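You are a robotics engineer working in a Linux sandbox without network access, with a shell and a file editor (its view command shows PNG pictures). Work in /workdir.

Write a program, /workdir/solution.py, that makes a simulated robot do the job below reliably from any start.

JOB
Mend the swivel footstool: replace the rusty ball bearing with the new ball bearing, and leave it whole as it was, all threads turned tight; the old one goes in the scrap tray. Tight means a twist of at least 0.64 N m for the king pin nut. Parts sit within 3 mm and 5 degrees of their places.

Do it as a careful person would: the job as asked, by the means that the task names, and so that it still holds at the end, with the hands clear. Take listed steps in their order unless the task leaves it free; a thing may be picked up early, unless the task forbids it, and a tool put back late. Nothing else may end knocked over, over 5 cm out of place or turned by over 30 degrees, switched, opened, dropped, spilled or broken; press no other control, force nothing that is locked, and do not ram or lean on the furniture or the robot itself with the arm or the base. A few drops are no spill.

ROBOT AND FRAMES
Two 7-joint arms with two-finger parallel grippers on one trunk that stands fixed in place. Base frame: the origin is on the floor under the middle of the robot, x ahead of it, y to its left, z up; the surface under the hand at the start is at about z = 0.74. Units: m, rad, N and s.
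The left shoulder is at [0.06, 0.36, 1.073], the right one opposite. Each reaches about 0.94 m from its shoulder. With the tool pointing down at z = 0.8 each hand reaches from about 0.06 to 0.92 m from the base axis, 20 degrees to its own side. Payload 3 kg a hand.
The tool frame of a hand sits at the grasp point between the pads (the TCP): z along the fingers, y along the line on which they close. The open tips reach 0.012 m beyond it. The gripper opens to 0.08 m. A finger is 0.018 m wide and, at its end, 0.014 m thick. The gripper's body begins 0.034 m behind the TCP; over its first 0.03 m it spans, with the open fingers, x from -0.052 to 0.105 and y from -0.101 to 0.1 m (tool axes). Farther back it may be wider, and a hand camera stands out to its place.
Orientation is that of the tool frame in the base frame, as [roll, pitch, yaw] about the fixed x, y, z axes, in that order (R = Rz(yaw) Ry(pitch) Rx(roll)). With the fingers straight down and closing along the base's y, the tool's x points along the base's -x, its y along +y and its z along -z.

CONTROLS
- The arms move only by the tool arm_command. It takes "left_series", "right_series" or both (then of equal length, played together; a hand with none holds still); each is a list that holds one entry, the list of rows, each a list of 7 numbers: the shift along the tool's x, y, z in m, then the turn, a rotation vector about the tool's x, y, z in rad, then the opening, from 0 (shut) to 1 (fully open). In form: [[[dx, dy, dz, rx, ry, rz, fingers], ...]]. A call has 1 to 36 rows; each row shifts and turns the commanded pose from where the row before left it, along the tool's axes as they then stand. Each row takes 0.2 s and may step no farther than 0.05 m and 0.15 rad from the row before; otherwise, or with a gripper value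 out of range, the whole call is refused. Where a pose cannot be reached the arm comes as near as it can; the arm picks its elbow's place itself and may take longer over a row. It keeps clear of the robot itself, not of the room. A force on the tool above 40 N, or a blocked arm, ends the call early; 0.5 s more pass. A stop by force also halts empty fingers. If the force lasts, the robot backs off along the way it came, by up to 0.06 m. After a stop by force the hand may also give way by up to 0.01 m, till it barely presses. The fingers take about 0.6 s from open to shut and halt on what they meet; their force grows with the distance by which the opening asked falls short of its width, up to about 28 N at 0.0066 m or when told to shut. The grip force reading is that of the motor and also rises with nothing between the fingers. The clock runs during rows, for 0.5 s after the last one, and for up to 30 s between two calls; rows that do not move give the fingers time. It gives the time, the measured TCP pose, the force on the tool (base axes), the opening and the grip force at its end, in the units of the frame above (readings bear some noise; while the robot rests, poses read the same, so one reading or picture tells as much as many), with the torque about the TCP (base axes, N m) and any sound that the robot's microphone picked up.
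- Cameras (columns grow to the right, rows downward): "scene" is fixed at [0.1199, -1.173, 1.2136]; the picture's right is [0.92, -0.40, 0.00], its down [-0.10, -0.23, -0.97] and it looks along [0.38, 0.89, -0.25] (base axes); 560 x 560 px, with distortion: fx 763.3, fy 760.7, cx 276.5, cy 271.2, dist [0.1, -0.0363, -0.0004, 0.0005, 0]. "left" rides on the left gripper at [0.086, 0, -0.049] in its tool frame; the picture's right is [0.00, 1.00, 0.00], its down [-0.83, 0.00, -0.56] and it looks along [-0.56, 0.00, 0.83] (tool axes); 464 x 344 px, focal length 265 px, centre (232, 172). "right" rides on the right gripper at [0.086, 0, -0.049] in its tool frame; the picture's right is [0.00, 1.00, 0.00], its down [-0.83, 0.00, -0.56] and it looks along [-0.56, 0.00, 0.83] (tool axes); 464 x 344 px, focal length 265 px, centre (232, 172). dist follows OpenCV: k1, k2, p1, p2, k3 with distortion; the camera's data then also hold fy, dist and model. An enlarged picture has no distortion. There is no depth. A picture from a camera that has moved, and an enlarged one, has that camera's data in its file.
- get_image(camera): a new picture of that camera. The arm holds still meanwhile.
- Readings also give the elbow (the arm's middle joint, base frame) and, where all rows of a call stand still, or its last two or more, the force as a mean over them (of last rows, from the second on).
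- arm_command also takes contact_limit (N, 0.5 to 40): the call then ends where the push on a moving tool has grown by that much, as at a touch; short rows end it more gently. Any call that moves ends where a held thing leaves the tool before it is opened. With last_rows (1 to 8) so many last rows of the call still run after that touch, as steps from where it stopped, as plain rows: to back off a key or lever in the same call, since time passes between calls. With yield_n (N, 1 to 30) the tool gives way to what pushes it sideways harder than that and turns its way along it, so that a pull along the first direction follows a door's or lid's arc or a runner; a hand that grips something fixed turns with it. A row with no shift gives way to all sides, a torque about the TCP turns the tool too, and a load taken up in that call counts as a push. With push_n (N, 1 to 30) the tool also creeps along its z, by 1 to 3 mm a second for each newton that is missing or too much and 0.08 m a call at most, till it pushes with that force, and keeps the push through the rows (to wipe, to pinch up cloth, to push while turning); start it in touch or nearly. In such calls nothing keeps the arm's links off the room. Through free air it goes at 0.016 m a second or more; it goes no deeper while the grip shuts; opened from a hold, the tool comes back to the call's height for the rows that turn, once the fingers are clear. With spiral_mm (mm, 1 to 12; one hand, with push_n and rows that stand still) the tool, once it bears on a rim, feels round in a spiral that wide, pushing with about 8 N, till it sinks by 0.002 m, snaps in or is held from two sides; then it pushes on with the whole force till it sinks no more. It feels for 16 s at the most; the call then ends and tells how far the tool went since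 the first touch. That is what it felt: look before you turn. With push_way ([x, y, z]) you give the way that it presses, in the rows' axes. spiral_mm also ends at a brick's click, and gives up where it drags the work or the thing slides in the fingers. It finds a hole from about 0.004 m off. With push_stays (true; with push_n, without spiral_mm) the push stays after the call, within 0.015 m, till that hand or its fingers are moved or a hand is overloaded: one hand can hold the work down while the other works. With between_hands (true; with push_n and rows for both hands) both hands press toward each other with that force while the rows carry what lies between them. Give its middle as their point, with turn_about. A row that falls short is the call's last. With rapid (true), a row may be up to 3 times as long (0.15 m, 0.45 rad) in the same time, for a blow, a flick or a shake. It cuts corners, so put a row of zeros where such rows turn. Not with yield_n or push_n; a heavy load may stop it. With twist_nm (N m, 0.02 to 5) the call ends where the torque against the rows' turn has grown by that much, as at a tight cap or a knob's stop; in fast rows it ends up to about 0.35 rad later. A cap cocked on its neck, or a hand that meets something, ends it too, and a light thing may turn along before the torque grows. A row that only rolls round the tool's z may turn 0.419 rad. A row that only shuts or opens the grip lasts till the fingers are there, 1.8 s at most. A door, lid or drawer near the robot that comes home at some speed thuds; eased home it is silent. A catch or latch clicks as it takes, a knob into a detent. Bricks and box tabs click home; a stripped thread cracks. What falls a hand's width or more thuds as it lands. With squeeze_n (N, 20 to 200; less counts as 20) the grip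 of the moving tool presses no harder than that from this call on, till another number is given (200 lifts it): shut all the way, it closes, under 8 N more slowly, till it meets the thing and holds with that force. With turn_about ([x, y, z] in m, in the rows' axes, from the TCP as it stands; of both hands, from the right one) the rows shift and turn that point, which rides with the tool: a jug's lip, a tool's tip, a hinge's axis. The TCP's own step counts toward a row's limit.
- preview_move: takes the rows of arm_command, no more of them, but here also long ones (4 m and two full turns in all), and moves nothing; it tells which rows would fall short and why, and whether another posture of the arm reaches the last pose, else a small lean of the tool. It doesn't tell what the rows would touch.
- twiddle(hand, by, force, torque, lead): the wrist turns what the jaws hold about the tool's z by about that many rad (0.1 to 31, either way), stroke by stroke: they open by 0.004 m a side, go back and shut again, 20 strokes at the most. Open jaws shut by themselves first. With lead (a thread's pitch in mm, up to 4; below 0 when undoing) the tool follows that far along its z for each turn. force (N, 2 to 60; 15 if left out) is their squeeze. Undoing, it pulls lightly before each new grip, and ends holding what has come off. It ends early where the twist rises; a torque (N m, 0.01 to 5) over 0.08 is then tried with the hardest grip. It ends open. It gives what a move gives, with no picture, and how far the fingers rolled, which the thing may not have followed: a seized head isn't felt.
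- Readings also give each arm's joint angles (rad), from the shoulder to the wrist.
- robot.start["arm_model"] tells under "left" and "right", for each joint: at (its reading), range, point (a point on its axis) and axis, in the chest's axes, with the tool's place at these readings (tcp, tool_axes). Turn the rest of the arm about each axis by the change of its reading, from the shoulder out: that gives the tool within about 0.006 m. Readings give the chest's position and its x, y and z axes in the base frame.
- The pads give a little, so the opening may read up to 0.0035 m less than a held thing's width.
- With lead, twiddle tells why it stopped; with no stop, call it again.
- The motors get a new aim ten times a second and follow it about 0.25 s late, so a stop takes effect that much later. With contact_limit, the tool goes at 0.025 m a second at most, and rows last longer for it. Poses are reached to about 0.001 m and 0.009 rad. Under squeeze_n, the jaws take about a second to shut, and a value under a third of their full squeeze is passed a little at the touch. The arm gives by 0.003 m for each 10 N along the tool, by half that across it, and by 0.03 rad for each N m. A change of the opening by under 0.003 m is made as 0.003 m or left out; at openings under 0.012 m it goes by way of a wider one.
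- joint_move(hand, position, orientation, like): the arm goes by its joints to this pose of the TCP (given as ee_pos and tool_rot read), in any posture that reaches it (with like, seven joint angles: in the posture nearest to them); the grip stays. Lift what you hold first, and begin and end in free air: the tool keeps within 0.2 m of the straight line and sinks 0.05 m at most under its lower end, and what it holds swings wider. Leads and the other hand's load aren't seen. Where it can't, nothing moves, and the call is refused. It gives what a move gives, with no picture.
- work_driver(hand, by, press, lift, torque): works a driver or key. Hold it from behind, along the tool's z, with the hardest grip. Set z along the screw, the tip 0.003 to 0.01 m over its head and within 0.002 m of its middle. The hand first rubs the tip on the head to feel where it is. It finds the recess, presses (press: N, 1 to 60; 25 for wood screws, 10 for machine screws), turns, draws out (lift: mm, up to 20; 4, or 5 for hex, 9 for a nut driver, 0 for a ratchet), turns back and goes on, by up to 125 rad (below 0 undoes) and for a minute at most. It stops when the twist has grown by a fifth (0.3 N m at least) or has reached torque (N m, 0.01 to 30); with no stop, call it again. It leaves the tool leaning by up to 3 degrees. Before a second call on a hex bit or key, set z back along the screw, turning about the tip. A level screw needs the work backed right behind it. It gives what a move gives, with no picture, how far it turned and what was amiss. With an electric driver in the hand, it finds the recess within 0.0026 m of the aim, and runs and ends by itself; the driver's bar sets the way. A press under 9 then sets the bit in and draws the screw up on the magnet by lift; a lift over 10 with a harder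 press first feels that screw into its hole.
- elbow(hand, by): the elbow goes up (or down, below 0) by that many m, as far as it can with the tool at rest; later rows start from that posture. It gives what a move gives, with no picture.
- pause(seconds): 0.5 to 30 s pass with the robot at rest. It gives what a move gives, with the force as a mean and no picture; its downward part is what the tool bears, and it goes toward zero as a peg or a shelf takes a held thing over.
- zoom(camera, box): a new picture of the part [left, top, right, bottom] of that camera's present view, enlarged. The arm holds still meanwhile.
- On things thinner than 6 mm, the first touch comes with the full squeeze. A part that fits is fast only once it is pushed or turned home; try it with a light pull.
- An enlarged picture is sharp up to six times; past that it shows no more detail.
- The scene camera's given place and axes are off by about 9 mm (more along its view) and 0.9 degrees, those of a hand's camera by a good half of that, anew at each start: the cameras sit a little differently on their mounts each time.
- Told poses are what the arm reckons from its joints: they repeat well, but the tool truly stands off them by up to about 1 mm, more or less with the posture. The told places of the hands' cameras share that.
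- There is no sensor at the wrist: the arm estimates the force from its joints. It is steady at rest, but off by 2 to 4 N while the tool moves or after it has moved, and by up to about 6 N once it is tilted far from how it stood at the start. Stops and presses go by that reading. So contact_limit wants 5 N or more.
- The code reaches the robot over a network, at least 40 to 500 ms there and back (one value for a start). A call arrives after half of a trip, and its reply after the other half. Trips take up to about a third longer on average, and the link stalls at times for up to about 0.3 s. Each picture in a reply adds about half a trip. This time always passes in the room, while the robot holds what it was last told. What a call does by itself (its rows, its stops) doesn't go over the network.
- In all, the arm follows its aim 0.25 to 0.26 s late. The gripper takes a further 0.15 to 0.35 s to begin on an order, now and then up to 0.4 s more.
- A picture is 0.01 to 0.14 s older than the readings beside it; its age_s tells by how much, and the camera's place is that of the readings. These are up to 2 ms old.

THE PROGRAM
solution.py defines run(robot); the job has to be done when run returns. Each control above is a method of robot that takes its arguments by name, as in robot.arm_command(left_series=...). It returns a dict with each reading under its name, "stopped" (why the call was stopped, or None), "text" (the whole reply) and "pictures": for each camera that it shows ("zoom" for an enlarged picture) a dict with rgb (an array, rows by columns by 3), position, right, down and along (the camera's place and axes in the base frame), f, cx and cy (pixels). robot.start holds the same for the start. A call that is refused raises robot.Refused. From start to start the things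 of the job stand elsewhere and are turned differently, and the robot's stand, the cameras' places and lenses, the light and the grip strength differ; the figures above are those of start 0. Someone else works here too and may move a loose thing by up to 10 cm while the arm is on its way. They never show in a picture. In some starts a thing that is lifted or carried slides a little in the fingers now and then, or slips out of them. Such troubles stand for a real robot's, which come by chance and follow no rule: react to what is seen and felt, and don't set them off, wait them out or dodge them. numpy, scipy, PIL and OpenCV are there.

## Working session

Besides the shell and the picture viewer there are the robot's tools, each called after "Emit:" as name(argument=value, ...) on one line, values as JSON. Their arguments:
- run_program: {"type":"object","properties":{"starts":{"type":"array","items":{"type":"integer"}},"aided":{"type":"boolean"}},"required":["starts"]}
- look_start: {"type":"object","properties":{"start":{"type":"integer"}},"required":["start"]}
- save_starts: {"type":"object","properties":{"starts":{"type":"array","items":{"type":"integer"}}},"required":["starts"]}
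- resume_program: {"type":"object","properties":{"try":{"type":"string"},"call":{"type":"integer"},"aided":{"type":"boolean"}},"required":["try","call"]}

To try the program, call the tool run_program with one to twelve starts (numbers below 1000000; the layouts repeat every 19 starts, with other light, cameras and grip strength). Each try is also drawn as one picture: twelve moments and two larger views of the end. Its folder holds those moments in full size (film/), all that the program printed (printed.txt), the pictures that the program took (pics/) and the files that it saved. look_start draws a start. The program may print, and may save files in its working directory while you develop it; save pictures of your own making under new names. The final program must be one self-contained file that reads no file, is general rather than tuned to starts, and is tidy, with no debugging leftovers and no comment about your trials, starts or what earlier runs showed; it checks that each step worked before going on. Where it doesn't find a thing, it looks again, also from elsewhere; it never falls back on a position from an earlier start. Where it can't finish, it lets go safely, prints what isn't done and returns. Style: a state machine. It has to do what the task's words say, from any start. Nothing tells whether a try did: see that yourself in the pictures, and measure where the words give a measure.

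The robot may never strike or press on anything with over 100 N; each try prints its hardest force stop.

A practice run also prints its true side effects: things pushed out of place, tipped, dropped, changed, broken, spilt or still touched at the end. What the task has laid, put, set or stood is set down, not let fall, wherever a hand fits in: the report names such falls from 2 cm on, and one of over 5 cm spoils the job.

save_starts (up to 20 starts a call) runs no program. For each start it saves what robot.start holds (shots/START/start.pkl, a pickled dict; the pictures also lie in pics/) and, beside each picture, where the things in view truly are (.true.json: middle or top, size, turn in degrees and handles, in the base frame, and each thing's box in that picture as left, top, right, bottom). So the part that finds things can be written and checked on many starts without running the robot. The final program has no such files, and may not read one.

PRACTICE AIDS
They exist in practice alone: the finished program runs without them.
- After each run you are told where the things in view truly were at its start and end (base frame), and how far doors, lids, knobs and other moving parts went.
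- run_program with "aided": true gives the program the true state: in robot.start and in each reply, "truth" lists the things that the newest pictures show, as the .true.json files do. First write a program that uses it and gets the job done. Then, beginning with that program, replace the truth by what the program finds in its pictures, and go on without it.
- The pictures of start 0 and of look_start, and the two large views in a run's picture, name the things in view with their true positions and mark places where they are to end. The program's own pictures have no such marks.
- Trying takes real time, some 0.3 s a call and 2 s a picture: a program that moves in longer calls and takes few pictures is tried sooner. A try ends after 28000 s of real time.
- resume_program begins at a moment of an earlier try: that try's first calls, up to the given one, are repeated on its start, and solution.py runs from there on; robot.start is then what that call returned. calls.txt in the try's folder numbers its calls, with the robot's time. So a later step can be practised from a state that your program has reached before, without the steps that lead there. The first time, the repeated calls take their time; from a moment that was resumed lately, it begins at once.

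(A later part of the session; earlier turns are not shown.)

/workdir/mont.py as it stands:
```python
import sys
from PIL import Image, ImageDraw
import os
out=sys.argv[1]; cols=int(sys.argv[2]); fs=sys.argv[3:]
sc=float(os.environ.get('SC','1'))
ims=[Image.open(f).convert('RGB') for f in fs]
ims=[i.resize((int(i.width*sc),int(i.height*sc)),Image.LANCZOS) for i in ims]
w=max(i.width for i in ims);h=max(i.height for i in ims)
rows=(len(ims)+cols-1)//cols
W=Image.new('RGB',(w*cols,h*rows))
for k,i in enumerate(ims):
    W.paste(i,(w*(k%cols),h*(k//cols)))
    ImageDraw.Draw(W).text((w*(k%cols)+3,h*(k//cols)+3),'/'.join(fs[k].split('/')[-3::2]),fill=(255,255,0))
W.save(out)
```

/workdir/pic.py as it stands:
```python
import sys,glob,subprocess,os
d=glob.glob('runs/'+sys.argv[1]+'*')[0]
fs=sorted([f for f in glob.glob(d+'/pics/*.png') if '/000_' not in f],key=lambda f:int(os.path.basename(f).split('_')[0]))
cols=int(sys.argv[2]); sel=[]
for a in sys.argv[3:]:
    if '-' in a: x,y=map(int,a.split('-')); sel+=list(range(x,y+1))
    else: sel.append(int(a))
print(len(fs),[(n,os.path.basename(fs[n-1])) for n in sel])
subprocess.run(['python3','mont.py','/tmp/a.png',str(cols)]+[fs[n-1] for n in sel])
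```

```bash
cd /workdir; grep -nE "SETBACK|STOP|SHORT|REACH|STUCK|ELBOW|twists|STATE|strokes|jaw|drag|MOVING|calibrated|FINISH|END" runs/035_start27/log.txt | cut -c1-330
```

```text
1:   0.0 p0 STATE survey call 0 real 0 rss 91
2:   2.8 p0 ELBOW right -0.088 (359.5 -449.6 1060.4|-0.0° t0.1) [0.079, -0.799, -0.344, 2.768, -0.265, 1.157, -0.058]
3:   6.6 p1 MOVING (479.7 360.0 1080.4|0.1° t34.1) (479.1 360.0 1079.6|0.1° t34.1)
4:   8.8 p3 MOVING (479.7 360.0 1080.4|0.1° t34.1) (479.1 360.0 1079.6|0.1° t34.1)
5:  12.8 p5 MOVING (680.1 280.2 1080.0|0.1° t26.1) (679.4 279.9 1079.1|0.2° t26.1)
6:  14.7 p7 MOVING (680.1 280.2 1080.0|0.1° t26.1) (679.4 280.0 1079.1|0.2° t26.1)
18:  32.8 p20 STATE study_spanner call 37 real 53 rss 105
25:  53.6 p26 calibrated right [-2.2   2.55 -8.06  3.27 -7.59 -7.36] (521.2 -194.0 746.3|-81.8° t0.1) [0.91, 0.88, 0.85, 0.87, 0.91, 0.8]
26:  53.6 p26 STATE study_seat call 50 real 76 rss 112
29:  63.7 p29 MOVING (587.1 228.6 989.3|-84.3° t0.2) (585.4 226.6 988.8|-84.3° t0.2)
31:  66.8 p31 MOVING (583.6 232.5 989.0|-164.0° t0.1) (580.2 231.5 988.9|-164.0° t0.1)
33:  69.1 p33 MOVING (592.0 250.3 1079.4|-114.1° t0.2) (589.7 248.5 1079.6|-114.1° t0.2)
36:  76.1 p36 MOVING (583.3 231.9 989.3|81.2° t0.1) (581.7 233.1 989.1|81.2° t0.1)
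38:  76.1 p37 calibrated left [  2.1    4.65 -11.16  -3.49   3.78  -0.24] (586.3 229.8 908.8|-42.5° t0.3) [0.6, 1.0, 1.0, 0.82, 0.97, 1.0]
39:  76.1 p37 STATE lift_seat call 70 real 107 rss 117
40:  81.2 p38 MOVING (586.8 229.7 1011.5|-42.4° t0.1) (586.0 228.5 1011.0|-42.4° t0.2)
49: 109.6 p41 STATE study_nut call 92 real 178 rss 117
53: 123.3 p44 MOVING (587.2 229.4 913.7|-103.7° t0.1) (584.9 227.6 913.5|-103.7° t0.0)
55: 126.7 p46 MOVING (586.8 230.4 913.9|166.1° t0.3) (583.3 230.0 913.5|166.2° t0.3)
57: 128.4 p48 MOVING (533.2 214.7 913.7|-163.5° t0.4) (530.0 213.6 913.5|-163.6° t0.4)
59: 131.8 p50 MOVING (586.5 230.0 1013.3|-73.7° t0.3) (585.3 228.4 1013.0|-73.7° t0.3)
62: 137.7 p53 MOVING (585.7 229.5 913.8|76.4° t0.4) (584.1 230.8 913.7|76.4° t0.5)
64: 137.7 p54 calibrated left [  2.6    4.94 -11.36  -3.7    1.21   9.93] (586.6 230.1 883.9|16.9° t0.1) [0.85, 0.63, 1.0, 1.0, 0.94, 0.93, 0.97]
66: 142.0 p55 STATE loosen_nut call 121 real 230 rss 117
76: 189.1 p60 MOVING (417.7 4.5 874.4|-133.3° t0.2) (414.9 2.7 874.1|-133.3° t0.2)
81: 198.7 p61 STATE loosen_nut call 154 real 313 rss 117
82: 200.4 p62 MOVING (416.4 4.3 935.9|-133.2° t0.1) (413.6 2.7 935.6|-133.2° t0.1)
84: 200.4 p63 strokes [(-15, 45)] failed 0
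85: 206.5 p64 MOVING (616.6 288.8 922.2|31.3° t1.0) (616.1 289.8 922.1|31.3° t1.0)
87: 206.5 p65 strokes [(-15, 45)] failed 0
90: 223.1 p66 jaw in 1.5 [ 0.6  3.9 -3.8]
91: 223.1 p67 MOVING (659.6 277.9 891.1|31.6° t1.2) (658.9 278.4 890.9|31.6° t1.2)
93: 223.1 p68 jaw offset [1.02 0.98 0.12] turn 0.1
94: 230.2 p68 ELBOW right 0.119 (532.6 170.9 898.8|48.6° t38.2) [-1.656, -0.719, 2.539, 1.831, 1.508, 0.204, -1.145]
95: 232.4 p68 ELBOW right 0.140 (533.9 171.0 889.6|48.5° t38.3) [-1.567, -0.792, 2.426, 1.815, 1.614, 0.274, -1.173]
97: 235.2 p68 ELBOW right 0.140 (533.8 170.5 887.1|48.6° t39.0) [-1.573, -0.799, 2.431, 1.808, 1.662, 0.269, -1.215]
99: 236.1 p68 ELBOW right 0.140 (533.8 170.5 887.0|48.5° t39.1) [-1.573, -0.799, 2.431, 1.808, 1.669, 0.267, -1.222]
101: 237.0 p68 ELBOW right 0.140 (533.8 170.4 887.1|48.5° t39.2) [-1.571, -0.798, 2.431, 1.808, 1.674, 0.265, -1.227]
103: 246.9 p68 twists [0.   0.49 0.91 0.91 1.13 1.14 0.96 0.98 1.11 1.12] to 30.9° right [ 0.2  1.2 30.3] widths [0.  0.2 0.7 1.3 1.5 2.1 2.3 2.8 3.2]
105: 248.2 p69 MOVING (628.9 305.3 893.6|50.2° t1.2) (628.2 306.3 893.5|50.2° t1.3)
107: 250.5 p70 ELBOW right 0.141 (533.1 171.2 896.6|48.3° t38.7) [-1.548, -0.784, 2.405, 1.824, 1.62, 0.279, -1.171]
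108: 255.6 p70 STATE loosen_nut call 200 real 488 rss 117
109: 255.6 p70 STATE loosen_nut call 200 real 488 rss 117
110: 256.5 p71 MOVING (632.4 312.5 935.2|50.2° t1.2) (631.5 313.9 934.9|50.2° t1.3)
112: 256.5 p72 strokes [(-14, 45)] failed 1
113: 261.2 p72 ELBOW right 0.126 (357.3 -448.5 1060.8|-0.3° t0.1) [-0.799, -0.853, 0.469, 2.765, 0.372, 1.199, -0.614]
114: 262.1 p72 ELBOW right 0.124 (360.8 -450.5 1061.0|0.3° t0.2) [-0.801, -0.838, 0.469, 2.756, 0.368, 1.19, -0.621]
115: 264.4 p73 MOVING (614.8 287.4 920.9|32.0° t1.4) (614.1 288.0 920.6|31.9° t1.4)
118: 264.4 p75 SETBACK the nut is not where it was 
119: 264.4 p75 STATE recover call 210 real 507 rss 117
121: 271.2 p77 MOVING (586.8 230.2 1050.1|-13.5° t24.0) (586.4 229.6 1049.5|-13.6° t23.9)
125: 274.9 p87 MOVING (447.8 229.3 1049.8|-19.1° t23.9) (447.4 229.0 1048.8|-19.0° t23.8)
129: 279.4 p97 MOVING (587.6 429.6 1050.8|7.4° t24.0) (586.8 429.6 1049.8|7.3° t24.0)
133: 283.2 p106 ELBOW left 0.091 (359.9 450.2 1059.0|0.2° t0.1) [0.089, -0.801, -0.356, 2.77, -0.278, 1.154, -0.045]
137: 298.4 p116 MOVING (701.7 215.7 1049.9|-12.6° t24.3) (701.2 215.3 1049.2|-12.6° t24.2)
140: 298.4 p126 STATE tidy call 278 real 581 rss 124
141: 298.4 p126 STATE loosen_nut call 278 real 581 rss 124
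142: 298.4 p126 STATE loosen_nut call 278 real 581 rss 124
143: 300.6 p127 MOVING (701.7 215.7 1050.0|-12.5° t24.2) (701.2 215.3 1049.3|-12.6° t24.2)
145: 300.6 p128 strokes [(1, 45)] failed 1
146: 304.6 p129 MOVING (585.2 303.5 922.6|47.3° t1.2) (584.1 304.3 922.6|47.3° t1.3)
148: 304.6 p130 strokes [(2, 45)] failed 1
149: 307.8 p131 MOVING (640.1 324.2 907.1|48.2° t1.1) (639.0 325.4 907.2|48.2° t1.2)
152: 321.4 p132 jaw in 1.3 [-2.1  1.3 -2.2]
153: 321.4 p133 MOVING (630.3 304.3 892.5|48.2° t1.1) (629.2 305.4 892.5|48.2° t1.2)
155: 321.4 p134 jaw offset [1.18 1.43 0.49] turn 0.1
156: 328.2 p134 ELBOW right 0.110 (520.9 180.8 898.8|49.6° t38.2) [-1.677, -0.7, 2.597, 1.833, 1.47, 0.168, -1.129]
157: 330.6 p134 ELBOW right 0.140 (521.6 180.3 889.2|49.6° t38.3) [-1.541, -0.794, 2.421, 1.817, 1.618, 0.272, -1.171]
159: 333.3 p134 ELBOW right 0.141 (521.5 179.9 886.7|49.5° t38.9) [-1.541, -0.803, 2.424, 1.812, 1.656, 0.262, -1.204]
161: 334.5 p134 ELBOW right 0.141 (521.4 179.9 886.7|49.6° t39.2) [-1.541, -0.803, 2.424, 1.812, 1.669, 0.258, -1.216]
163: 335.4 p134 ELBOW right 0.141 (521.4 179.8 886.7|49.6° t39.2) [-1.541, -0.803, 2.424, 1.812, 1.669, 0.258, -1.216]
165: 349.8 p134 twists [0.   0.57 0.85 0.92 1.03 0.82 0.52 0.15 0.31 0.42 0.14 0.36 0.5  0.2  0.25] to 45.0° right [ 2.8 -3.5 31.5] widths [0.  0.2 0.2 0.  0.  0.  0.  0.  0.  0.  0.  0.  0.  0. ]
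167: 350.7 p135 MOVING (568.9 323.3 893.7|92.9° t1.4) (567.0 324.7 893.3|92.9° t1.4)
169: 353.0 p136 ELBOW right 0.143 (523.6 178.5 895.2|49.5° t38.8) [-1.524, -0.792, 2.4, 1.824, 1.627, 0.271, -1.175]
170: 358.1 p136 STATE unscrew_nut call 330 real 736 rss 124
171: 362.4 p136 ELBOW right 0.129 (360.0 -449.2 1060.7|0.0° t0.1) [-0.817, -0.846, 0.485, 2.758, 0.384, 1.197, -0.627]
180: 432.3 p140 STATE unscrew_nut call 356 real 861 rss 124
183: 502.8 p141 ELBOW left -0.090 (576.4 240.3 897.3|124.8° t0.7) [1.164, 0.365, -0.932, 2.271, 0.478, 0.707, 2.068]
185: 504.6 p141 ELBOW left -0.092 (576.3 240.3 916.9|124.8° t0.7) [1.271, 0.353, -1.049, 2.264, 0.473, 0.754, 2.072]
186: 505.5 p141 ELBOW left -0.096 (576.4 240.2 936.6|124.8° t0.7) [1.377, 0.349, -1.166, 2.255, 0.469, 0.805, 2.073]
188: 510.8 p142 STATE unscrew_nut call 366 real 1024 rss 124
191: 576.8 p143 left STOP it has come off its thread and is still held (576.2 240.2 903.0|124.4° t0.7) [ 0.2  1.7 -0.9]
192: 576.8 p143 ELBOW left -0.085 (576.2 240.2 903.0|124.4° t0.7) [1.173, 0.344, -0.941, 2.276, 0.452, 0.703, 2.079]
194: 579.3 p143 ELBOW left -0.094 (575.9 240.4 936.8|124.4° t0.7) [1.382, 0.34, -1.168, 2.262, 0.463, 0.791, 2.072]
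198: 592.4 p145 STATE strip_pin call 380 real 1171 rss 124
200: 597.0 p146 SETBACK the cross is not where it was 
201: 597.0 p146 STATE recover call 384 real 1176 rss 124
203: 598.3 p147 STATE tidy call 386 real 1178 rss 124
204: 598.3 p147 STATE strip_pin call 386 real 1178 rss 124
205: 602.2 p148 MOVING (573.1 240.0 980.9|-75.5° t0.2) (571.6 238.0 980.6|-75.4° t0.3)
209: 618.4 p150 MOVING (324.0 154.2 793.8|-37.7° t0.1) (323.5 152.9 793.4|-37.7° t0.2)
212: 625.9 p152 MOVING (326.4 154.1 852.9|-37.2° t0.9) (326.0 153.0 852.8|-37.2° t0.9)
214: 625.9 p153 STATE strip_pin call 408 real 1222 rss 124
223: 652.9 p156 STATE strip_pin call 427 real 1266 rss 124
228: 667.2 p157 STATE scrap_bearing call 435 real 1287 rss 124
229: 672.7 p158 MOVING (416.0 5.7 792.0|-45.2° t0.5) (415.5 4.2 791.6|-45.2° t0.6)
232: 680.0 p160 MOVING (415.3 4.5 813.6|-44.6° t0.6) (414.4 3.2 813.6|-44.7° t0.6)
235: 684.5 p161 ELBOW left 0.169 (357.4 449.0 1061.7|0.3° t0.4) [0.377, -0.929, -0.602, 2.756, -0.497, 1.253, 0.157]
236: 685.4 p161 ELBOW left 0.167 (360.3 449.3 1059.7|-0.2° t0.1) [0.386, -0.909, -0.611, 2.747, -0.496, 1.25, 0.147]
237: 690.9 p161 ELBOW right -0.102 (414.1 2.8 814.2|45.2° t0.2) [0.04, 0.487, 0.689, 2.328, -0.656, 0.515, 0.469]
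240: 692.1 p162 ELBOW right -0.110 (416.6 2.7 767.7|45.3° t0.1) [0.138, 0.6, 0.565, 2.281, -0.768, 0.452, 0.545]
241: 693.0 p162 ELBOW right -0.109 (416.7 1.7 769.0|45.2° t0.1) [0.133, 0.597, 0.567, 2.285, -0.766, 0.452, 0.543]
242: 694.0 p162 ELBOW right -0.109 (416.6 2.7 768.6|45.2° t0.1) [0.136, 0.597, 0.567, 2.283, -0.766, 0.454, 0.543]
243: 697.3 p162 ELBOW right -0.110 (416.7 2.8 752.9|45.2° t0.1) [0.168, 0.635, 0.527, 2.264, -0.801, 0.431, 0.569]
245: 698.9 p162 ELBOW right -0.110 (416.6 2.9 752.9|45.6° t0.1) [0.168, 0.635, 0.527, 2.264, -0.801, 0.431, 0.564]
247: 701.4 p162 ELBOW right -0.107 (416.5 2.4 786.3|45.6° t0.1) [0.105, 0.553, 0.607, 2.3, -0.717, 0.476, 0.503]
249: 709.0 p163 ELBOW right -0.087 (645.9 -207.9 796.3|0.5° t0.5) [-0.239, 0.681, 0.494, 1.963, -0.539, 0.634, 0.599]
251: 710.1 p164 ELBOW right -0.087 (645.7 -206.6 769.2|0.4° t0.6) [-0.206, 0.733, 0.45, 1.953, -0.578, 0.574, 0.63]
252: 712.4 p164 ELBOW right -0.087 (645.4 -206.1 757.3|0.4° t0.6) [-0.192, 0.757, 0.435, 1.943, -0.588, 0.559, 0.637]
254: 714.0 p164 ELBOW right -0.087 (645.5 -206.1 757.4|0.4° t0.6) [-0.192, 0.757, 0.435, 1.943, -0.588, 0.559, 0.637]
255: 715.3 p164 ELBOW right -0.086 (645.5 -206.8 777.7|0.4° t0.6) [-0.211, 0.714, 0.457, 1.962, -0.562, 0.585, 0.62]
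258: 716.2 p165 STATE scrap_bearing call 472 real 1370 rss 124
259: 716.2 p165 STATE stack_pin call 472 real 1370 rss 124
260: 727.6 p166 MOVING (599.3 -90.5 813.6|-29.8° t0.0) (599.3 -91.5 813.3|-29.8° t0.1)
265: 742.2 p168 MOVING (575.8 240.3 947.4|-13.0° t0.3) (575.2 239.6 947.3|-13.0° t0.3)
271: 758.3 p171 STATE stack_pin call 502 real 1435 rss 124
272: 763.3 p172 MOVING (804.5 258.9 813.6|-38.1° t0.2) (803.9 257.7 813.6|-38.1° t0.3)
282: 792.0 p176 STATE stack_pin call 528 real 1480 rss 124
283: 800.9 p176 ELBOW right -0.099 (323.8 155.1 853.2|142.4° t0.3) [0.398, 0.546, 0.702, 2.091, -0.55, 0.688, -1.021]
285: 802.2 p177 ELBOW right -0.109 (325.3 151.8 767.4|142.4° t0.3) [0.506, 0.719, 0.552, 2.047, -0.698, 0.562, -0.929]
286: 805.4 p177 ELBOW right -0.109 (325.0 152.2 753.6|142.4° t0.3) [0.525, 0.75, 0.529, 2.033, -0.719, 0.543, -0.915]
288: 806.9 p177 ELBOW right -0.108 (325.1 152.1 753.6|141.8° t0.1) [0.531, 0.749, 0.525, 2.032, -0.717, 0.55, -0.904]
290: 809.5 p177 ELBOW right -0.107 (325.0 151.5 787.0|141.9° t0.1) [0.485, 0.675, 0.581, 2.063, -0.665, 0.593, -0.941]
294: 832.1 p180 MOVING (369.8 3.8 852.9|-40.4° t0.1) (369.4 2.4 852.9|-40.3° t0.0)
302: 858.0 p184 STATE stack_pin call 571 real 1553 rss 124
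303: 858.0 p184 STATE start_nut call 571 real 1553 rss 124
307: 874.9 p186 MOVING (573.5 239.5 949.8|92.0° t0.6) (571.6 240.6 949.3|91.9° t0.5)
313: 892.0 p188 STATE start_nut call 592 real 1611 rss 124
314: 895.7 p188 STATE run_nut_down call 595 real 1615 rss 124
319: 968.6 p190 STATE run_nut_down call 606 real 1752 rss 124
324:1023.0 p192 STATE run_nut_down call 616 real 1856 rss 124
327:1043.6 p193 left STOP the twist at the wrist rose to the torque asked for (573.4 240.9 888.0|-149.7° t0.3) [-2.3  1.7 -1.6]
330:1052.0 p194 STATE tighten_nut call 626 real 1908 rss 124
336:1065.6 p196 STATE tighten_nut call 635 real 1925 rss 124
338:1067.3 p197 strokes [(18, -50)] failed 0
339:1071.1 p198 MOVING (551.4 299.5 920.3|74.9° t1.2) (549.7 300.7 920.1|74.9° t1.3)
341:1071.1 p199 strokes [(17, -50)] failed 0
342:1074.4 p200 MOVING (589.6 344.1 906.0|75.4° t1.4) (587.7 345.4 906.1|75.3° t1.5)
345:1084.1 p201 jaw in 0.8 [-1.7  1.6 -1.7]
346:1084.1 p202 MOVING (589.1 321.3 890.7|75.9° t1.4) (587.5 322.7 890.4|75.9° t1.5)
348:1084.1 p203 jaw offset [-0.18  1.99 -0.18] turn 0.5
353:1105.0 p203 twists [0.   0.05 0.61 0.82 0.88 0.85 0.88 1.32 1.27] to 18.9° right [ 0.1  2.8 31.4] widths [0.  0.  0.2 0.2 0.2 0.4 0.4 0.4]
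355:1106.3 p204 MOVING (608.9 314.0 891.9|61.1° t1.6) (607.7 315.3 891.9|61.1° t1.7)
357:1118.1 p205 ELBOW right -0.125 (362.2 -449.9 1060.9|0.5° t0.2) [0.227, -0.836, -0.476, 2.756, -0.374, 1.187, 0.03]
358:1119.1 p205 ELBOW right -0.127 (360.2 -449.7 1059.5|-0.3° t0.3) [0.236, -0.846, -0.482, 2.761, -0.387, 1.194, 0.058]
359:1122.3 p206 MOVING (550.6 299.3 920.7|75.6° t1.2) (548.8 300.7 920.7|75.6° t1.2)
362:1122.3 p208 SETBACK the nut is not where it was 
363:1122.3 p208 STATE recover call 683 real 2097 rss 124
364:1124.5 p208 left STOP stopped in row 3 (left hand): the held thing left the tool; the commanded pose is now the measured one (551.3 285.4 938.5|58.7° t0.6) [-3.5  2.2 -2.3]
365:1124.5 p208 SETBACK the spanner slipped out of the fingers 
366:1124.5 p208 STATE recover call 685 real 2103 rss 124
367:1128.2 p209 MOVING (571.2 240.0 969.2|-13.2° t0.2) (570.9 239.1 968.5|-13.2° t0.2)
369:1130.0 p211 MOVING (572.2 240.5 1050.1|-13.0° t23.9) (571.7 240.0 1049.4|-13.0° t23.8)
372:1132.8 p222 MOVING (551.3 285.0 1049.5|-8.5° t24.0) (550.7 284.4 1048.7|-8.6° t23.9)
376:1132.8 p224 STATE tidy call 705 real 2125 rss 125
377:1132.8 p224 STATE tighten_nut call 705 real 2125 rss 125
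378:1138.2 p225 MOVING (535.7 223.6 983.9|-16.2° t0.2) (535.1 223.1 983.6|-16.2° t0.3)
380:1138.2 p226 drag spanner (507.9 286.9 746.4|-120.9° t0.0) left (553.9 370.9 759.0|-88.7° t0.0) [ 0. 80. -0.]
382:1152.6 p226 dragged (555.8 450.0 758.4|-88.8° t0.4) [-3.3 -3.9  8.7]
383:1161.6 p227 MOVING (508.1 367.2 1049.1|0.9° t24.2) (507.3 367.0 1048.3|0.9° t24.1)
393:1161.6 p231 drag spanner (521.2 85.0 749.0|-99.8° t114.6) right (535.5 104.8 752.6|104.3° t18.0) [28.98 -7.76 -0.  ]
395:1200.1 p231 right STOP stopped in row 4 (right hand): the force on the tool passed its limit at 40 N (the readings are from after the stop); the commanded pose is now the me (538.8 104.2 754.4|104.3° t18.1) [ 1.2 -0.1 -0.8]
396:1200.1 p231 dragged (538.8 104.2 754.4|104.3° t18.1) [ 1.2 -0.1 -0.8]
397:1212.2 p232 MOVING (550.2 76.9 1050.6|-30.2° t24.0) (549.5 76.2 1049.6|-30.2° t24.0)
404:1212.2 p234 drag spanner (717.4 -27.8 744.2|95.4° t62.9) right (719.1 -94.9 765.4|21.9° t0.0) [40.   69.28 -0.  ]
405:1257.0 p235 MOVING (643.7 68.5 1049.0|-26.6° t23.9) (643.1 67.9 1048.0|-26.6° t23.8)
412:1257.0 p237 drag spanner (896.3 10.9 741.6|6.3° t104.5) left (801.0 7.7 765.4|-25.4° t18.0) [-15.    25.98  -0.  ]
413:1293.2 p238 MOVING (628.3 78.4 1051.1|-26.5° t24.0) (627.7 77.9 1050.0|-26.5° t24.0)
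420:1293.2 p240 drag spanner (774.6 -176.2 745.9|-95.7° t61.6) right (783.1 -109.9 750.7|19.1° t0.0) [-20.71  77.27  -0.  ]
422:1334.6 p240 dragged (764.3 -34.6 752.2|19.2° t0.5) [ 0.9 -9.4  9. ]
429:1342.1 p242 STUCK the spanner is out of reach
430:1342.1 p242 STATE finish call 774 real 2445 rss 128
431:1367.4 p242 FINISH ['the nut is not tightened', 'the spanner is not back in its place', 'the seat is not back on']
432:1367.4 p242 END real 2451
```

View /workdir/runs/035_start27/film.png

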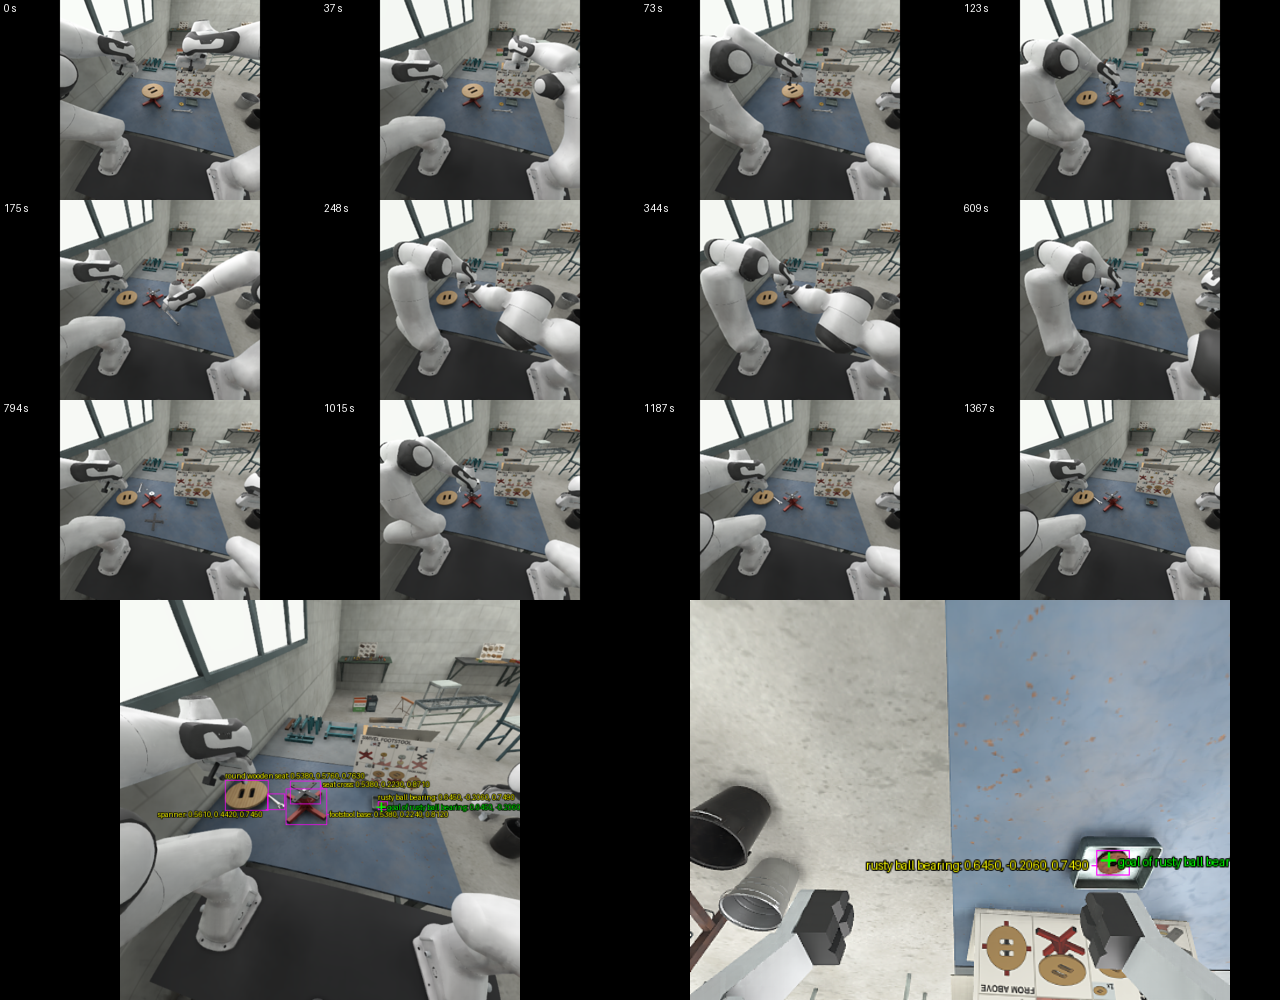

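```bash
cd /workdir && grep -vE "ELBOW|MOVING" runs/035_start27/log.txt | awk '$1>140 && $1<360 || /^10[5-9]|^1[1-3][0-9][0-9]/' | cut -c1-260; python3 pic.py 035_start27 4 65,68,70,74,75,130,136,199,205,207,208,226
```

```text
 142.0 p55 sight left base (584.0 231.3 768.4|-42.1° t0.3) q0.70 off [-2.7  1.2 -1.6] TRUE(589 230 812 -43.0° tilt 0)
 142.0 p55 STATE loosen_nut call 121 real 230 rss 117
 143.3 p56 sight left cross (586.1 229.8 875.5|-42.3° t0.4) q0.89 off [-0.5 -0.3  0.6] TRUE(588 229 871 -42.0° tilt 0)
 150.3 p57 other way spanner 0.75 against 0.89
 150.3 p57 sight right spanner (521.5 -193.9 746.4|-81.7° t0.1) q0.89 off [ 0.3  0.1 -0. ] TRUE(507 -103 745 -81.0° tilt 1)
 155.8 p57 lowered False 0.6 tips 2.1
 157.3 p57 closed on spanner 0.0175 24.1 (-82.7 -2.3 -7.8|180.0° t0.1) [ 2.  -2.   0.8]
 167.3 p58 grip spanner (-81.7 -3.5 -6.8|179.5° t0.7) q0.99 slide [ 1.1 -1.8  0. ] 0.7° w 0.0175 TRUE(408 -1 785 47.0° tilt 1)
 170.9 p58 set down spanner False 0.1 (471.0 65.9 746.4|45.7° t0.0)
 174.9 p59 other way spanner 0.74 against 0.92
 174.9 p59 sight right spanner (472.2 65.4 747.1|46.9° t0.1) q0.92 off [ 0.9 -0.2  0.7] TRUE(410 -2 745 47.0° tilt 1)
 189.1 p61 other way spanner 0.77 against 0.89
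 189.1 p61 sight left spanner (470.7 65.8 747.3|46.7° t0.1) q0.89 off [-1.5  0.4  0.9] TRUE(410 -2 745 47.0° tilt 1)
 194.6 p61 lowered False 0.7 tips 2.2
 196.2 p61 closed on spanner 0.0175 23.9 (-82.4 -3.0 -8.1|179.9° t0.1) [-1.4  0.9 -0.6]
 198.7 p61 STATE loosen_nut call 154 real 313 rss 117
 200.4 p63 grip spanner (-85.7 -2.8 -7.1|180.0° t0.6) q0.96 slide [-3.2  0.2  0. ] 0.7° w 0.0175 TRUE(410 -1 926 47.0° tilt 1)
 200.4 p63 strokes [(-15, 45)] failed 0
 206.5 p65 sight left nut (586.9 229.8 883.2|17.1° t0.2) q0.93 off [ 0.3 -0.3 -0.7] TRUE(589 230 880 -43.0° tilt 0)
 206.5 p65 strokes [(-15, 45)] failed 0
 209.7 p66 grip spanner (-85.8 -2.8 -7.0|179.7° t0.6) q0.96 slide [-0.1 -0.4  0. ] 0.0° w 0.0175 TRUE(682 297 897 -148.0° tilt 2)
 221.2 p66 weave 10.5 [-1.7  0.9 -2.3]
 223.1 p66 jaw in 1.5 [ 0.6  3.9 -3.8]
 223.1 p68 grip spanner (-85.7 -3.0 -5.7|179.6° t1.5) q0.96 slide [ 0.2 -0.3 -0. ] 0.9° w 0.0175 TRUE(667 280 881 -148.0° tilt 1)
 223.1 p68 jaw offset [1.02 0.98 0.12] turn 0.1
 232.4 p68 steady True (533.9 171.0 889.6|48.5° t38.3) (533.1 170.7 890.5|48.3° t38.0) 0.5194884242522775
 235.2 p68 press [-2.3 -0.7 30.8] [ 1.6   0.53 32.  ] (533.8 170.5 887.1|48.6° t39.0) (533.8 170.9 871.3|48.5° t38.3)
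 236.1 p68 press [-0.2  0.2 32.5] [ 1.6   0.53 32.  ] (533.8 170.5 887.0|48.5° t39.1) (533.0 170.0 870.6|48.5° t38.3)
 237.0 p68 press [ 3.   3.4 30.3] [ 1.6   0.53 32.  ] (533.8 170.4 887.1|48.5° t39.2) (532.7 169.7 870.9|48.5° t38.3)
 246.9 p68 twists [0.   0.49 0.91 0.91 1.13 1.14 0.96 0.98 1.11 1.12] to 30.9° right [ 0.2  1.2 30.3] widths [0.  0.2 0.7 1.3 1.5 2.1 2.3 2.8 3.2]
 248.2 p68 eased 0.0175 [-4.9 -0.4  1.2] [ 0.08 -0.23 -0.31]
 248.2 p70 grip spanner (-83.7 -1.9 -7.1|179.4° t0.5) q0.96 slide [ 2.1  0.4 -0. ] -0.1° w 0.0175 TRUE(636 311 884 -130.0° tilt 2)
 255.6 p70 STATE loosen_nut call 200 real 488 rss 117
 255.6 p70 STATE loosen_nut call 200 real 488 rss 117
 256.5 p72 grip spanner (-83.8 -2.2 -7.2|179.3° t0.5) q0.92 slide [ 2. -0. -0.] -0.1° w 0.0175 TRUE(640 319 925 -130.0° tilt 2)
 256.5 p72 strokes [(-14, 45)] failed 1
 264.4 p74 sight left nut (585.4 227.6 883.1|-2.2° t0.0) q0.14 off [-1.5 -2.3 -0.1] TRUE(577 239 880 -27.0° tilt 0)
 264.4 p75 sight left nut (575.2 239.3 883.7|33.8° t0.1) q0.35 off [-11.8   9.5   0.5] TRUE(577 239 880 -27.0° tilt 0)
 264.4 p75 SETBACK the nut is not where it was 
 264.4 p75 STATE recover call 210 real 507 rss 117
 268.6 p76 sight left nut (593.6 225.6 888.5|30.9° t0.9) q0.18 off [ 6.6 -4.2  4.6] 
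 271.2 p86 candidate nut (444.0 179.7 867.1|43.7° t0.6) q0.24
 271.2 p86 candidate nut (507.6 168.7 884.9|23.0° t0.1) q0.24
 271.2 p86 candidate nut (523.8 423.4 891.5|48.6° t0.1) q0.22
 274.9 p96 candidate nut (451.6 303.9 846.4|-6.2° t1.9) q0.31
 274.9 p96 candidate nut (468.2 164.8 870.3|25.1° t0.7) q0.26
 274.9 p96 candidate nut (503.2 55.9 913.9|23.0° t0.4) q0.26
 279.4 p106 candidate nut (557.6 485.2 898.5|51.8° t0.4) q0.34
 279.4 p106 candidate nut (562.7 278.6 890.0|57.2° t1.0) q0.31
 279.4 p106 candidate nut (546.1 528.0 882.7|-5.8° t3.3) q0.30
 288.5 p115 candidate nut (770.6 -86.3 878.1|43.4° t0.6) q0.36
 288.5 p115 candidate nut (712.9 -48.6 871.5|38.2° t1.3) q0.32
 288.5 p115 candidate nut (515.5 81.4 899.6|25.3° t1.0) q0.31
 298.4 p125 candidate nut (574.4 239.9 885.2|32.9° t2.0) q0.92
 298.4 p126 sight left nut (574.0 240.0 883.6|32.6° t2.4) q0.92 off [-0.4  0.1 -1.6] TRUE(577 239 880 -27.0° tilt 0)
 298.4 p126 STATE tidy call 278 real 581 rss 124
 298.4 p126 STATE loosen_nut call 278 real 581 rss 124
 298.4 p126 STATE loosen_nut call 278 real 581 rss 124
 300.6 p128 grip spanner (-83.7 -2.5 -7.3|179.3° t0.6) q0.92 slide [ 0.1 -0.2 -0.3] 0.1° w 0.0175 TRUE(706 214 1037 168.0° tilt 23)
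 300.6 p128 strokes [(1, 45)] failed 1
 304.6 p130 sight left nut (575.6 239.3 883.5|33.4° t0.3) q0.98 off [ 1.6 -0.7 -0.5] TRUE(577 239 880 -27.0° tilt 0)
 304.6 p130 strokes [(2, 45)] failed 1
 307.8 p132 grip spanner (-83.7 -2.6 -7.3|179.1° t0.7) q0.98 slide [ 0.  -0.4  0. ] 0.0° w 0.0175 TRUE(647 330 897 -132.0° tilt 2)
 319.4 p132 weave 11.1 [-0.8  0.6 -3.1]
 321.4 p132 jaw in 1.3 [-2.1  1.3 -2.2]
 321.4 p134 grip spanner (-83.6 -2.9 -6.9|179.3° t0.9) q0.97 slide [ 0.1 -0.2  0. ] 0.3° w 0.0175 TRUE(638 310 882 -131.0° tilt 2)
 321.4 p134 jaw offset [1.18 1.43 0.49] turn 0.1
 330.6 p134 steady True (521.6 180.3 889.2|49.6° t38.3) (521.7 180.2 890.5|49.5° t38.0) 0.5191902716184285
 333.3 p134 press [-5.  -5.7 32.8] [ 0.8  -2.34 32.  ] (521.5 179.9 886.7|49.5° t38.9) (522.1 180.8 870.6|49.6° t38.3)
 334.5 p134 press [-0.1 -1.2 32.1] [ 0.8  -2.34 32.  ] (521.4 179.9 886.7|49.6° t39.2) (520.6 179.2 871.1|49.6° t38.3)
 335.4 p134 press [ 0.1 -1.  32. ] [ 0.8  -2.34 32.  ] (521.4 179.8 886.7|49.6° t39.2) (520.7 179.3 871.1|49.6° t38.3)
 349.8 p134 twists [0.   0.57 0.85 0.92 1.03 0.82 0.52 0.15 0.31 0.42 0.14 0.36 0.5  0.2  0.25] to 45.0° right [ 2.8 -3.5 31.5] widths [0.  0.2 0.2 0.  0.  0.  0.  0.  0.  0.  0.  0.  0.  0. ]
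 350.7 p134 eased 0.0175 [ 0.4 -0.8  1.7] [0.06 0.13 0.02]
 350.7 p136 grip spanner (-83.5 -3.0 -6.8|179.2° t0.9) q0.96 slide [ 0.2 -0.2  0. ] 0.3° w 0.0175 TRUE(570 333 883 -87.0° tilt 2)
 358.1 p136 STATE unscrew_nut call 330 real 736 rss 124
1052.0 p194 sight left nut (571.8 240.3 883.3|1.2° t0.1) q0.98 off [ 0.1 -0.3 -0.6] TRUE(573 240 880 121.0° tilt 0)
1052.0 p194 STATE tighten_nut call 626 real 1908 rss 124
1053.3 p195 sight left cross (571.2 240.7 875.3|59.8° t0.5) q0.81 off [-0.6  0.4  0.4] TRUE(574 240 871 -30.0° tilt 0)
1057.0 p196 other way spanner 0.69 against 0.85
1057.0 p196 sight left spanner (691.1 456.0 746.1|-171.4° t0.1) q0.85 off [-0.4  0.1 -0.3] TRUE(785 471 745 -171.0° tilt 1)
1061.5 p196 lowered False -0.1 tips 1.4
1063.0 p196 closed on spanner 0.0175 23.9 (-83.1 -3.2 -6.9|-179.8° t0.3) [-2.   1.5 -2.5]
1065.6 p196 STATE tighten_nut call 635 real 1925 rss 124
1067.3 p197 grip spanner (-82.4 -2.8 -6.0|-179.9° t0.8) q0.96 slide [0.8 0.2 0. ] 0.6° w 0.0175 TRUE(783 471 926 -171.0° tilt 1)
1067.3 p197 strokes [(18, -50)] failed 0
1071.1 p199 sight left nut (571.4 240.2 883.2|1.3° t0.4) q0.93 off [-0.4 -0.  -0.1] TRUE(573 240 880 121.0° tilt 0)
1071.1 p199 strokes [(17, -50)] failed 0
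1074.4 p201 grip spanner (-82.2 -2.9 -6.2|179.7° t0.7) q1.00 slide [ 0.1 -0.7  0. ] -0.1° w 0.0175 TRUE(594 354 897 -104.0° tilt 2)
1082.1 p201 weave 11.8 [-2.4  1.1 -2.7]
1084.1 p201 jaw in 0.8 [-1.7  1.6 -1.7]
1084.1 p203 grip spanner (-82.2 -3.7 -5.3|179.8° t1.5) q0.95 slide [ 0.1 -0.6 -0. ] 0.6° w 0.0175 TRUE(593 331 881 -103.0° tilt 1)
1084.1 p203 jaw offset [-0.18  1.99 -0.18] turn 0.5
1091.5 p203 steady True (530.9 171.0 889.2|48.3° t38.0) (531.1 171.1 890.3|48.4° t38.0) 0.5185572559920015
1094.2 p203 press [-1.1 -5.9 28. ] [ 1.31  0.81 32.  ] (530.6 170.9 886.9|48.3° t38.8) (530.8 170.8 870.9|48.3° t38.0)
1095.4 p203 press [ 1.1 -2.7 31.2] [ 1.31  0.81 32.  ] (530.5 170.8 886.8|48.3° t39.1) (529.6 168.7 868.6|48.3° t38.0)
1096.3 p203 press [ 3.5  0.4 32.5] [ 1.31  0.81 32.  ] (530.4 170.8 886.7|48.3° t39.3) (529.1 167.8 868.1|48.3° t38.0)
1105.0 p203 twists [0.   0.05 0.61 0.82 0.88 0.85 0.88 1.32 1.27] to 18.9° right [ 0.1  2.8 31.4] widths [0.  0.  0.2 0.2 0.2 0.4 0.4 0.4]
1106.3 p203 eased 0.0175 [ 0.2  1.5 -2.1] [-0.06 -0.04  0.01]
1106.3 p205 grip spanner (-82.1 -3.6 -5.0|179.7° t1.5) q1.00 slide [ 0.2 -0.7 -0. ] 0.8° w 0.0175 TRUE(616 323 882 -118.0° tilt 1)
1122.3 p207 sight left nut (569.3 237.7 883.2|-1.6° t0.0) q0.09 off [-2.1 -2.5 -0. ] 
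1122.3 p208 sight left nut (569.2 232.3 883.3|6.7° t0.0) q0.14 off [-2.2 -8.   0.2] TRUE(538 224 880 119.0° tilt 0)
1122.3 p208 SETBACK the nut is not where it was 
1122.3 p208 STATE recover call 683 real 2097 rss 124
1124.5 p208 left STOP stopped in row 3 (left hand): the held thing left the tool; the commanded pose is now the measured one (551.3 285.4 938.5|58.7° t0.6) [-3.5  2.2 -2.3]
1124.5 p208 SETBACK the spanner slipped out of the fingers 
1124.5 p208 STATE recover call 685 real 2103 rss 124
1128.2 p210 sight left nut (565.3 240.6 883.8|36.5° t0.1) q0.10 off [-6.1  0.3 -0.1] TRUE(538 224 880 118.0° tilt 0)
1130.0 p220 candidate nut (535.4 223.9 884.2|-2.0° t0.1) q0.90
1130.0 p221 sight left nut (535.4 223.8 882.9|-1.8° t0.1) q0.98 off [-0.  -0.2 -1.3] TRUE(538 224 880 118.0° tilt 0)
1132.8 p223 candidate spanner (509.4 286.6 748.2|-122.9° t0.8) q0.45
1132.8 p224 other way spanner 0.80 against 0.56
1132.8 p224 sight left spanner (507.9 286.9 748.5|-120.9° t1.2) q0.80 off [-1.6  0.3  0.3] TRUE(559 365 745 -121.0° tilt 179)
1132.8 p224 STATE tidy call 705 real 2125 rss 125
1132.8 p224 STATE tighten_nut call 705 real 2125 rss 125
1138.2 p226 sight left cross (535.5 223.3 875.5|66.7° t0.5) q0.90 off [ 0.1 -0.4  0.6] TRUE(538 223 871 -23.0° tilt 0)
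1138.2 p226 drag spanner (507.9 286.9 746.4|-120.9° t0.0) left (553.9 370.9 759.0|-88.7° t0.0) [ 0. 80. -0.]
1146.5 p226 pressed (554.2 372.0 758.5|-88.4° t0.4) [-2.   1.3 -1.5]
1152.6 p226 dragged (555.8 450.0 758.4|-88.8° t0.4) [-3.3 -3.9  8.7]
1161.6 p228 candidate spanner (510.3 363.2 748.4|-121.1° t0.5) q0.65
1161.6 p229 other way spanner 0.52 against 0.73
1161.6 p229 sight left spanner (510.1 363.2 748.0|-120.6° t1.0) q0.73 off [-0.2  0.  -0.4] TRUE(561 442 745 -121.0° tilt 179)
1161.6 p229 candidate spanner (616.4 601.9 777.7|14.9° t2.4) q0.44
1161.6 p230 sight left spanner (615.7 603.3 775.9|15.1° t4.2) q0.31 off [-0.7  1.4 -1.8] TRUE(561 442 745 -121.0° tilt 179)
1161.6 p230 candidate spanner (582.5 321.6 731.7|91.4° t1.6) q0.31
1161.6 p230 candidate spanner (519.9 78.7 746.7|-97.1° t114.7) q0.80
1161.6 p231 other way spanner 0.82 against 0.83
1161.6 p231 sight left spanner (521.2 85.0 749.0|-99.8° t114.6) q0.83 off [1.3 6.3 2.2] TRUE(561 442 745 -121.0° tilt 179)
1161.6 p231 drag spanner (521.2 85.0 749.0|-99.8° t114.6) right (535.5 104.8 752.6|104.3° t18.0) [28.98 -7.76 -0.  ]
1198.9 p231 pressed (536.0 104.3 754.2|104.4° t18.1) [ 0.6 -1.1 -1.2]
1200.1 p231 right STOP stopped in row 4 (right hand): the force on the tool passed its limit at 40 N (the readings are from after the stop); the commanded pose is now the me (538.8 104.2 754.4|104.3° t18.1) [ 1.2 -0.1 -0.8]
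1200.1 p231 dragged (538.8 104.2 754.4|104.3° t18.1) [ 1.2 -0.1 -0.8]
1212.2 p233 candidate spanner (714.3 -166.0 750.8|-86.0° t0.7) q0.36
1212.2 p233 candidate spanner (553.1 211.7 750.7|-17.7° t0.2) q0.34
1212.2 p233 candidate spanner (643.3 203.5 747.7|-24.9° t0.3) q0.30
1212.2 p233 candidate spanner (713.7 -10.8 749.0|88.3° t63.1) q0.88
1212.2 p234 other way spanner 0.88 against 0.94
1212.2 p234 sight left spanner (717.4 -27.8 744.2|95.4° t62.9) q0.94 off [  3.7 -17.   -4.9] 
1212.2 p234 drag spanner (717.4 -27.8 744.2|95.4° t62.9) right (719.1 -94.9 765.4|21.9° t0.0) [40.   69.28 -0.  ]
1257.0 p236 candidate spanner (930.8 -34.2 760.0|-11.8° t0.4) q0.31
1257.0 p236 candidate spanner (685.5 162.0 735.4|-27.5° t1.0) q0.29
1257.0 p236 candidate spanner (599.0 406.1 767.0|66.0° t1.4) q0.29
1257.0 p236 candidate spanner (888.1 13.2 750.8|1.9° t104.4) q0.78
1257.0 p237 other way spanner 0.68 against 0.69
1257.0 p237 sight left spanner (896.3 10.9 741.6|6.3° t104.5) q0.69 off [ 8.2 -2.3 -9.2] 
1257.0 p237 drag spanner (896.3 10.9 741.6|6.3° t104.5) left (801.0 7.7 765.4|-25.4° t18.0) [-15.    25.98  -0.  ]
1293.2 p239 candidate spanner (754.7 -175.1 762.6|-94.5° t0.8) q0.35
1293.2 p239 candidate spanner (510.2 289.2 735.3|141.7° t1.1) q0.30
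1293.2 p239 candidate spanner (475.5 118.3 749.4|-111.3° t0.4) q0.29
1293.2 p239 candidate spanner (774.1 -167.7 747.4|-93.5° t61.5) q0.77
1293.2 p240 other way spanner 0.68 against 0.71
1293.2 p240 sight left spanner (774.6 -176.2 745.9|-95.7° t61.6) q0.71 off [ 0.5 -8.5 -1.5] 
1293.2 p240 drag spanner (774.6 -176.2 745.9|-95.7° t61.6) right (783.1 -109.9 750.7|19.1° t0.0) [-20.71  77.27  -0.  ]
1328.4 p240 pressed (783.0 -109.7 763.8|19.1° t0.3) [ 2.6 -0.9 -0.3]
1334.6 p240 dragged (764.3 -34.6 752.2|19.2° t0.5) [ 0.9 -9.4  9. ]
1342.1 p241 candidate spanner (532.1 294.9 743.3|67.6° t1.1) q0.33
1342.1 p241 candidate spanner (804.9 -262.7 752.4|-84.5° t1.0) q0.32
1342.1 p241 candidate spanner (535.9 310.0 736.3|126.3° t0.4) q0.22
1342.1 p241 candidate spanner (798.6 -272.4 730.8|-117.2° t57.6) q0.94
1342.1 p242 other way spanner 0.84 against 0.86
1342.1 p242 sight right spanner (798.2 -280.9 731.0|-117.6° t57.5) q0.86 off [-0.3 -8.5  0.2] TRUE(561 442 745 -121.0° tilt 179)
1342.1 p242 STUCK the spanner is out of reach
1342.1 p242 STATE finish call 774 real 2445 rss 128
1367.4 p242 FINISH ['the nut is not tightened', 'the spanner is not back in its place', 'the seat is not back on']
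1367.4 p242 END real 2451Traceback (most recent call last):
  File "/workdir/pic.py", line 7, in <module>
    else: sel.append(int(a))
                     ~~~^^^
ValueError: invalid literal for int() with base 10: '65,68,70,74,75,130,136,199,205,207,208,226'
```

View /tmp/a.png

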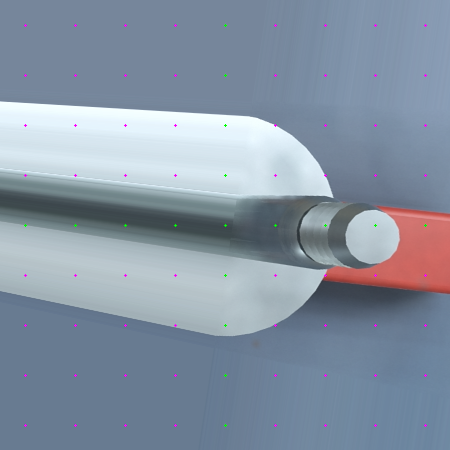

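```bash
cd /workdir && python3 pic.py 035_start27 4 65 68 70 74 75 130 136 199 203 205 207 208 224 226 229 231; cat runs/035_start27/calls.txt | sed -n 655,690p | tr '\n' ';'; ls runs/035_start27/film
```

```text
242 [(65, '189_zoom.png'), (68, '206_zoom.png'), (70, '228_zoom.png'), (74, '242_zoom.png'), (75, '243_zoom.png'), (130, '320_zoom.png'), (136, '364_zoom.png'), (199, '695_zoom.png'), (203, '707_zoom.png'), (205, '725_zoom.png'), (207, '736_zoom.png'), (208, '737_zoom.png'), (224, '760_zoom.png'), (226, '764_zoom.png'), (229, '776_zoom.png'), (231, '778_zoom.png')]
655 1089.2 s arm_command;656 1091.5 s arm_command;657 1094.2 s arm_command;658 1095.4 s arm_command;659 1096.3 s arm_command;660 1097.5 s arm_command;661 1098.4 s arm_command;662 1099.3 s arm_command;663 1100.3 s arm_command;664 1101.2 s arm_command;665 1102.2 s arm_command;666 1103.1 s arm_command;667 1104.0 s arm_command;668 1105.0 s arm_command;669 1106.3 s arm_command;670 1106.4 s zoom;671 1106.5 s zoom;672 1108.9 s arm_command;673 1110.4 s arm_command;674 1111.8 s arm_command;675 1113.9 s arm_command;676 1118.1 s arm_command;677 1119.1 s arm_command;678 1120.0 s arm_command;679 1121.3 s arm_command;680 1122.3 s arm_command;681 1122.3 s zoom;682 1122.4 s zoom;683 1122.5 s zoom;684 1123.6 s arm_command;685 1124.5 s arm_command;686 1127.2 s arm_command;687 1128.2 s arm_command;688 1128.2 s zoom;689 1128.3 s zoom;690 1130.0 s arm_command;00_0s.png
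01_37s.png
02_73s.png
03_123s.png
04_175s.png
05_248s.png
06_344s.png
07_609s.png
08_794s.png
09_1015s.png
10_1187s.png
11_1367s.png
```

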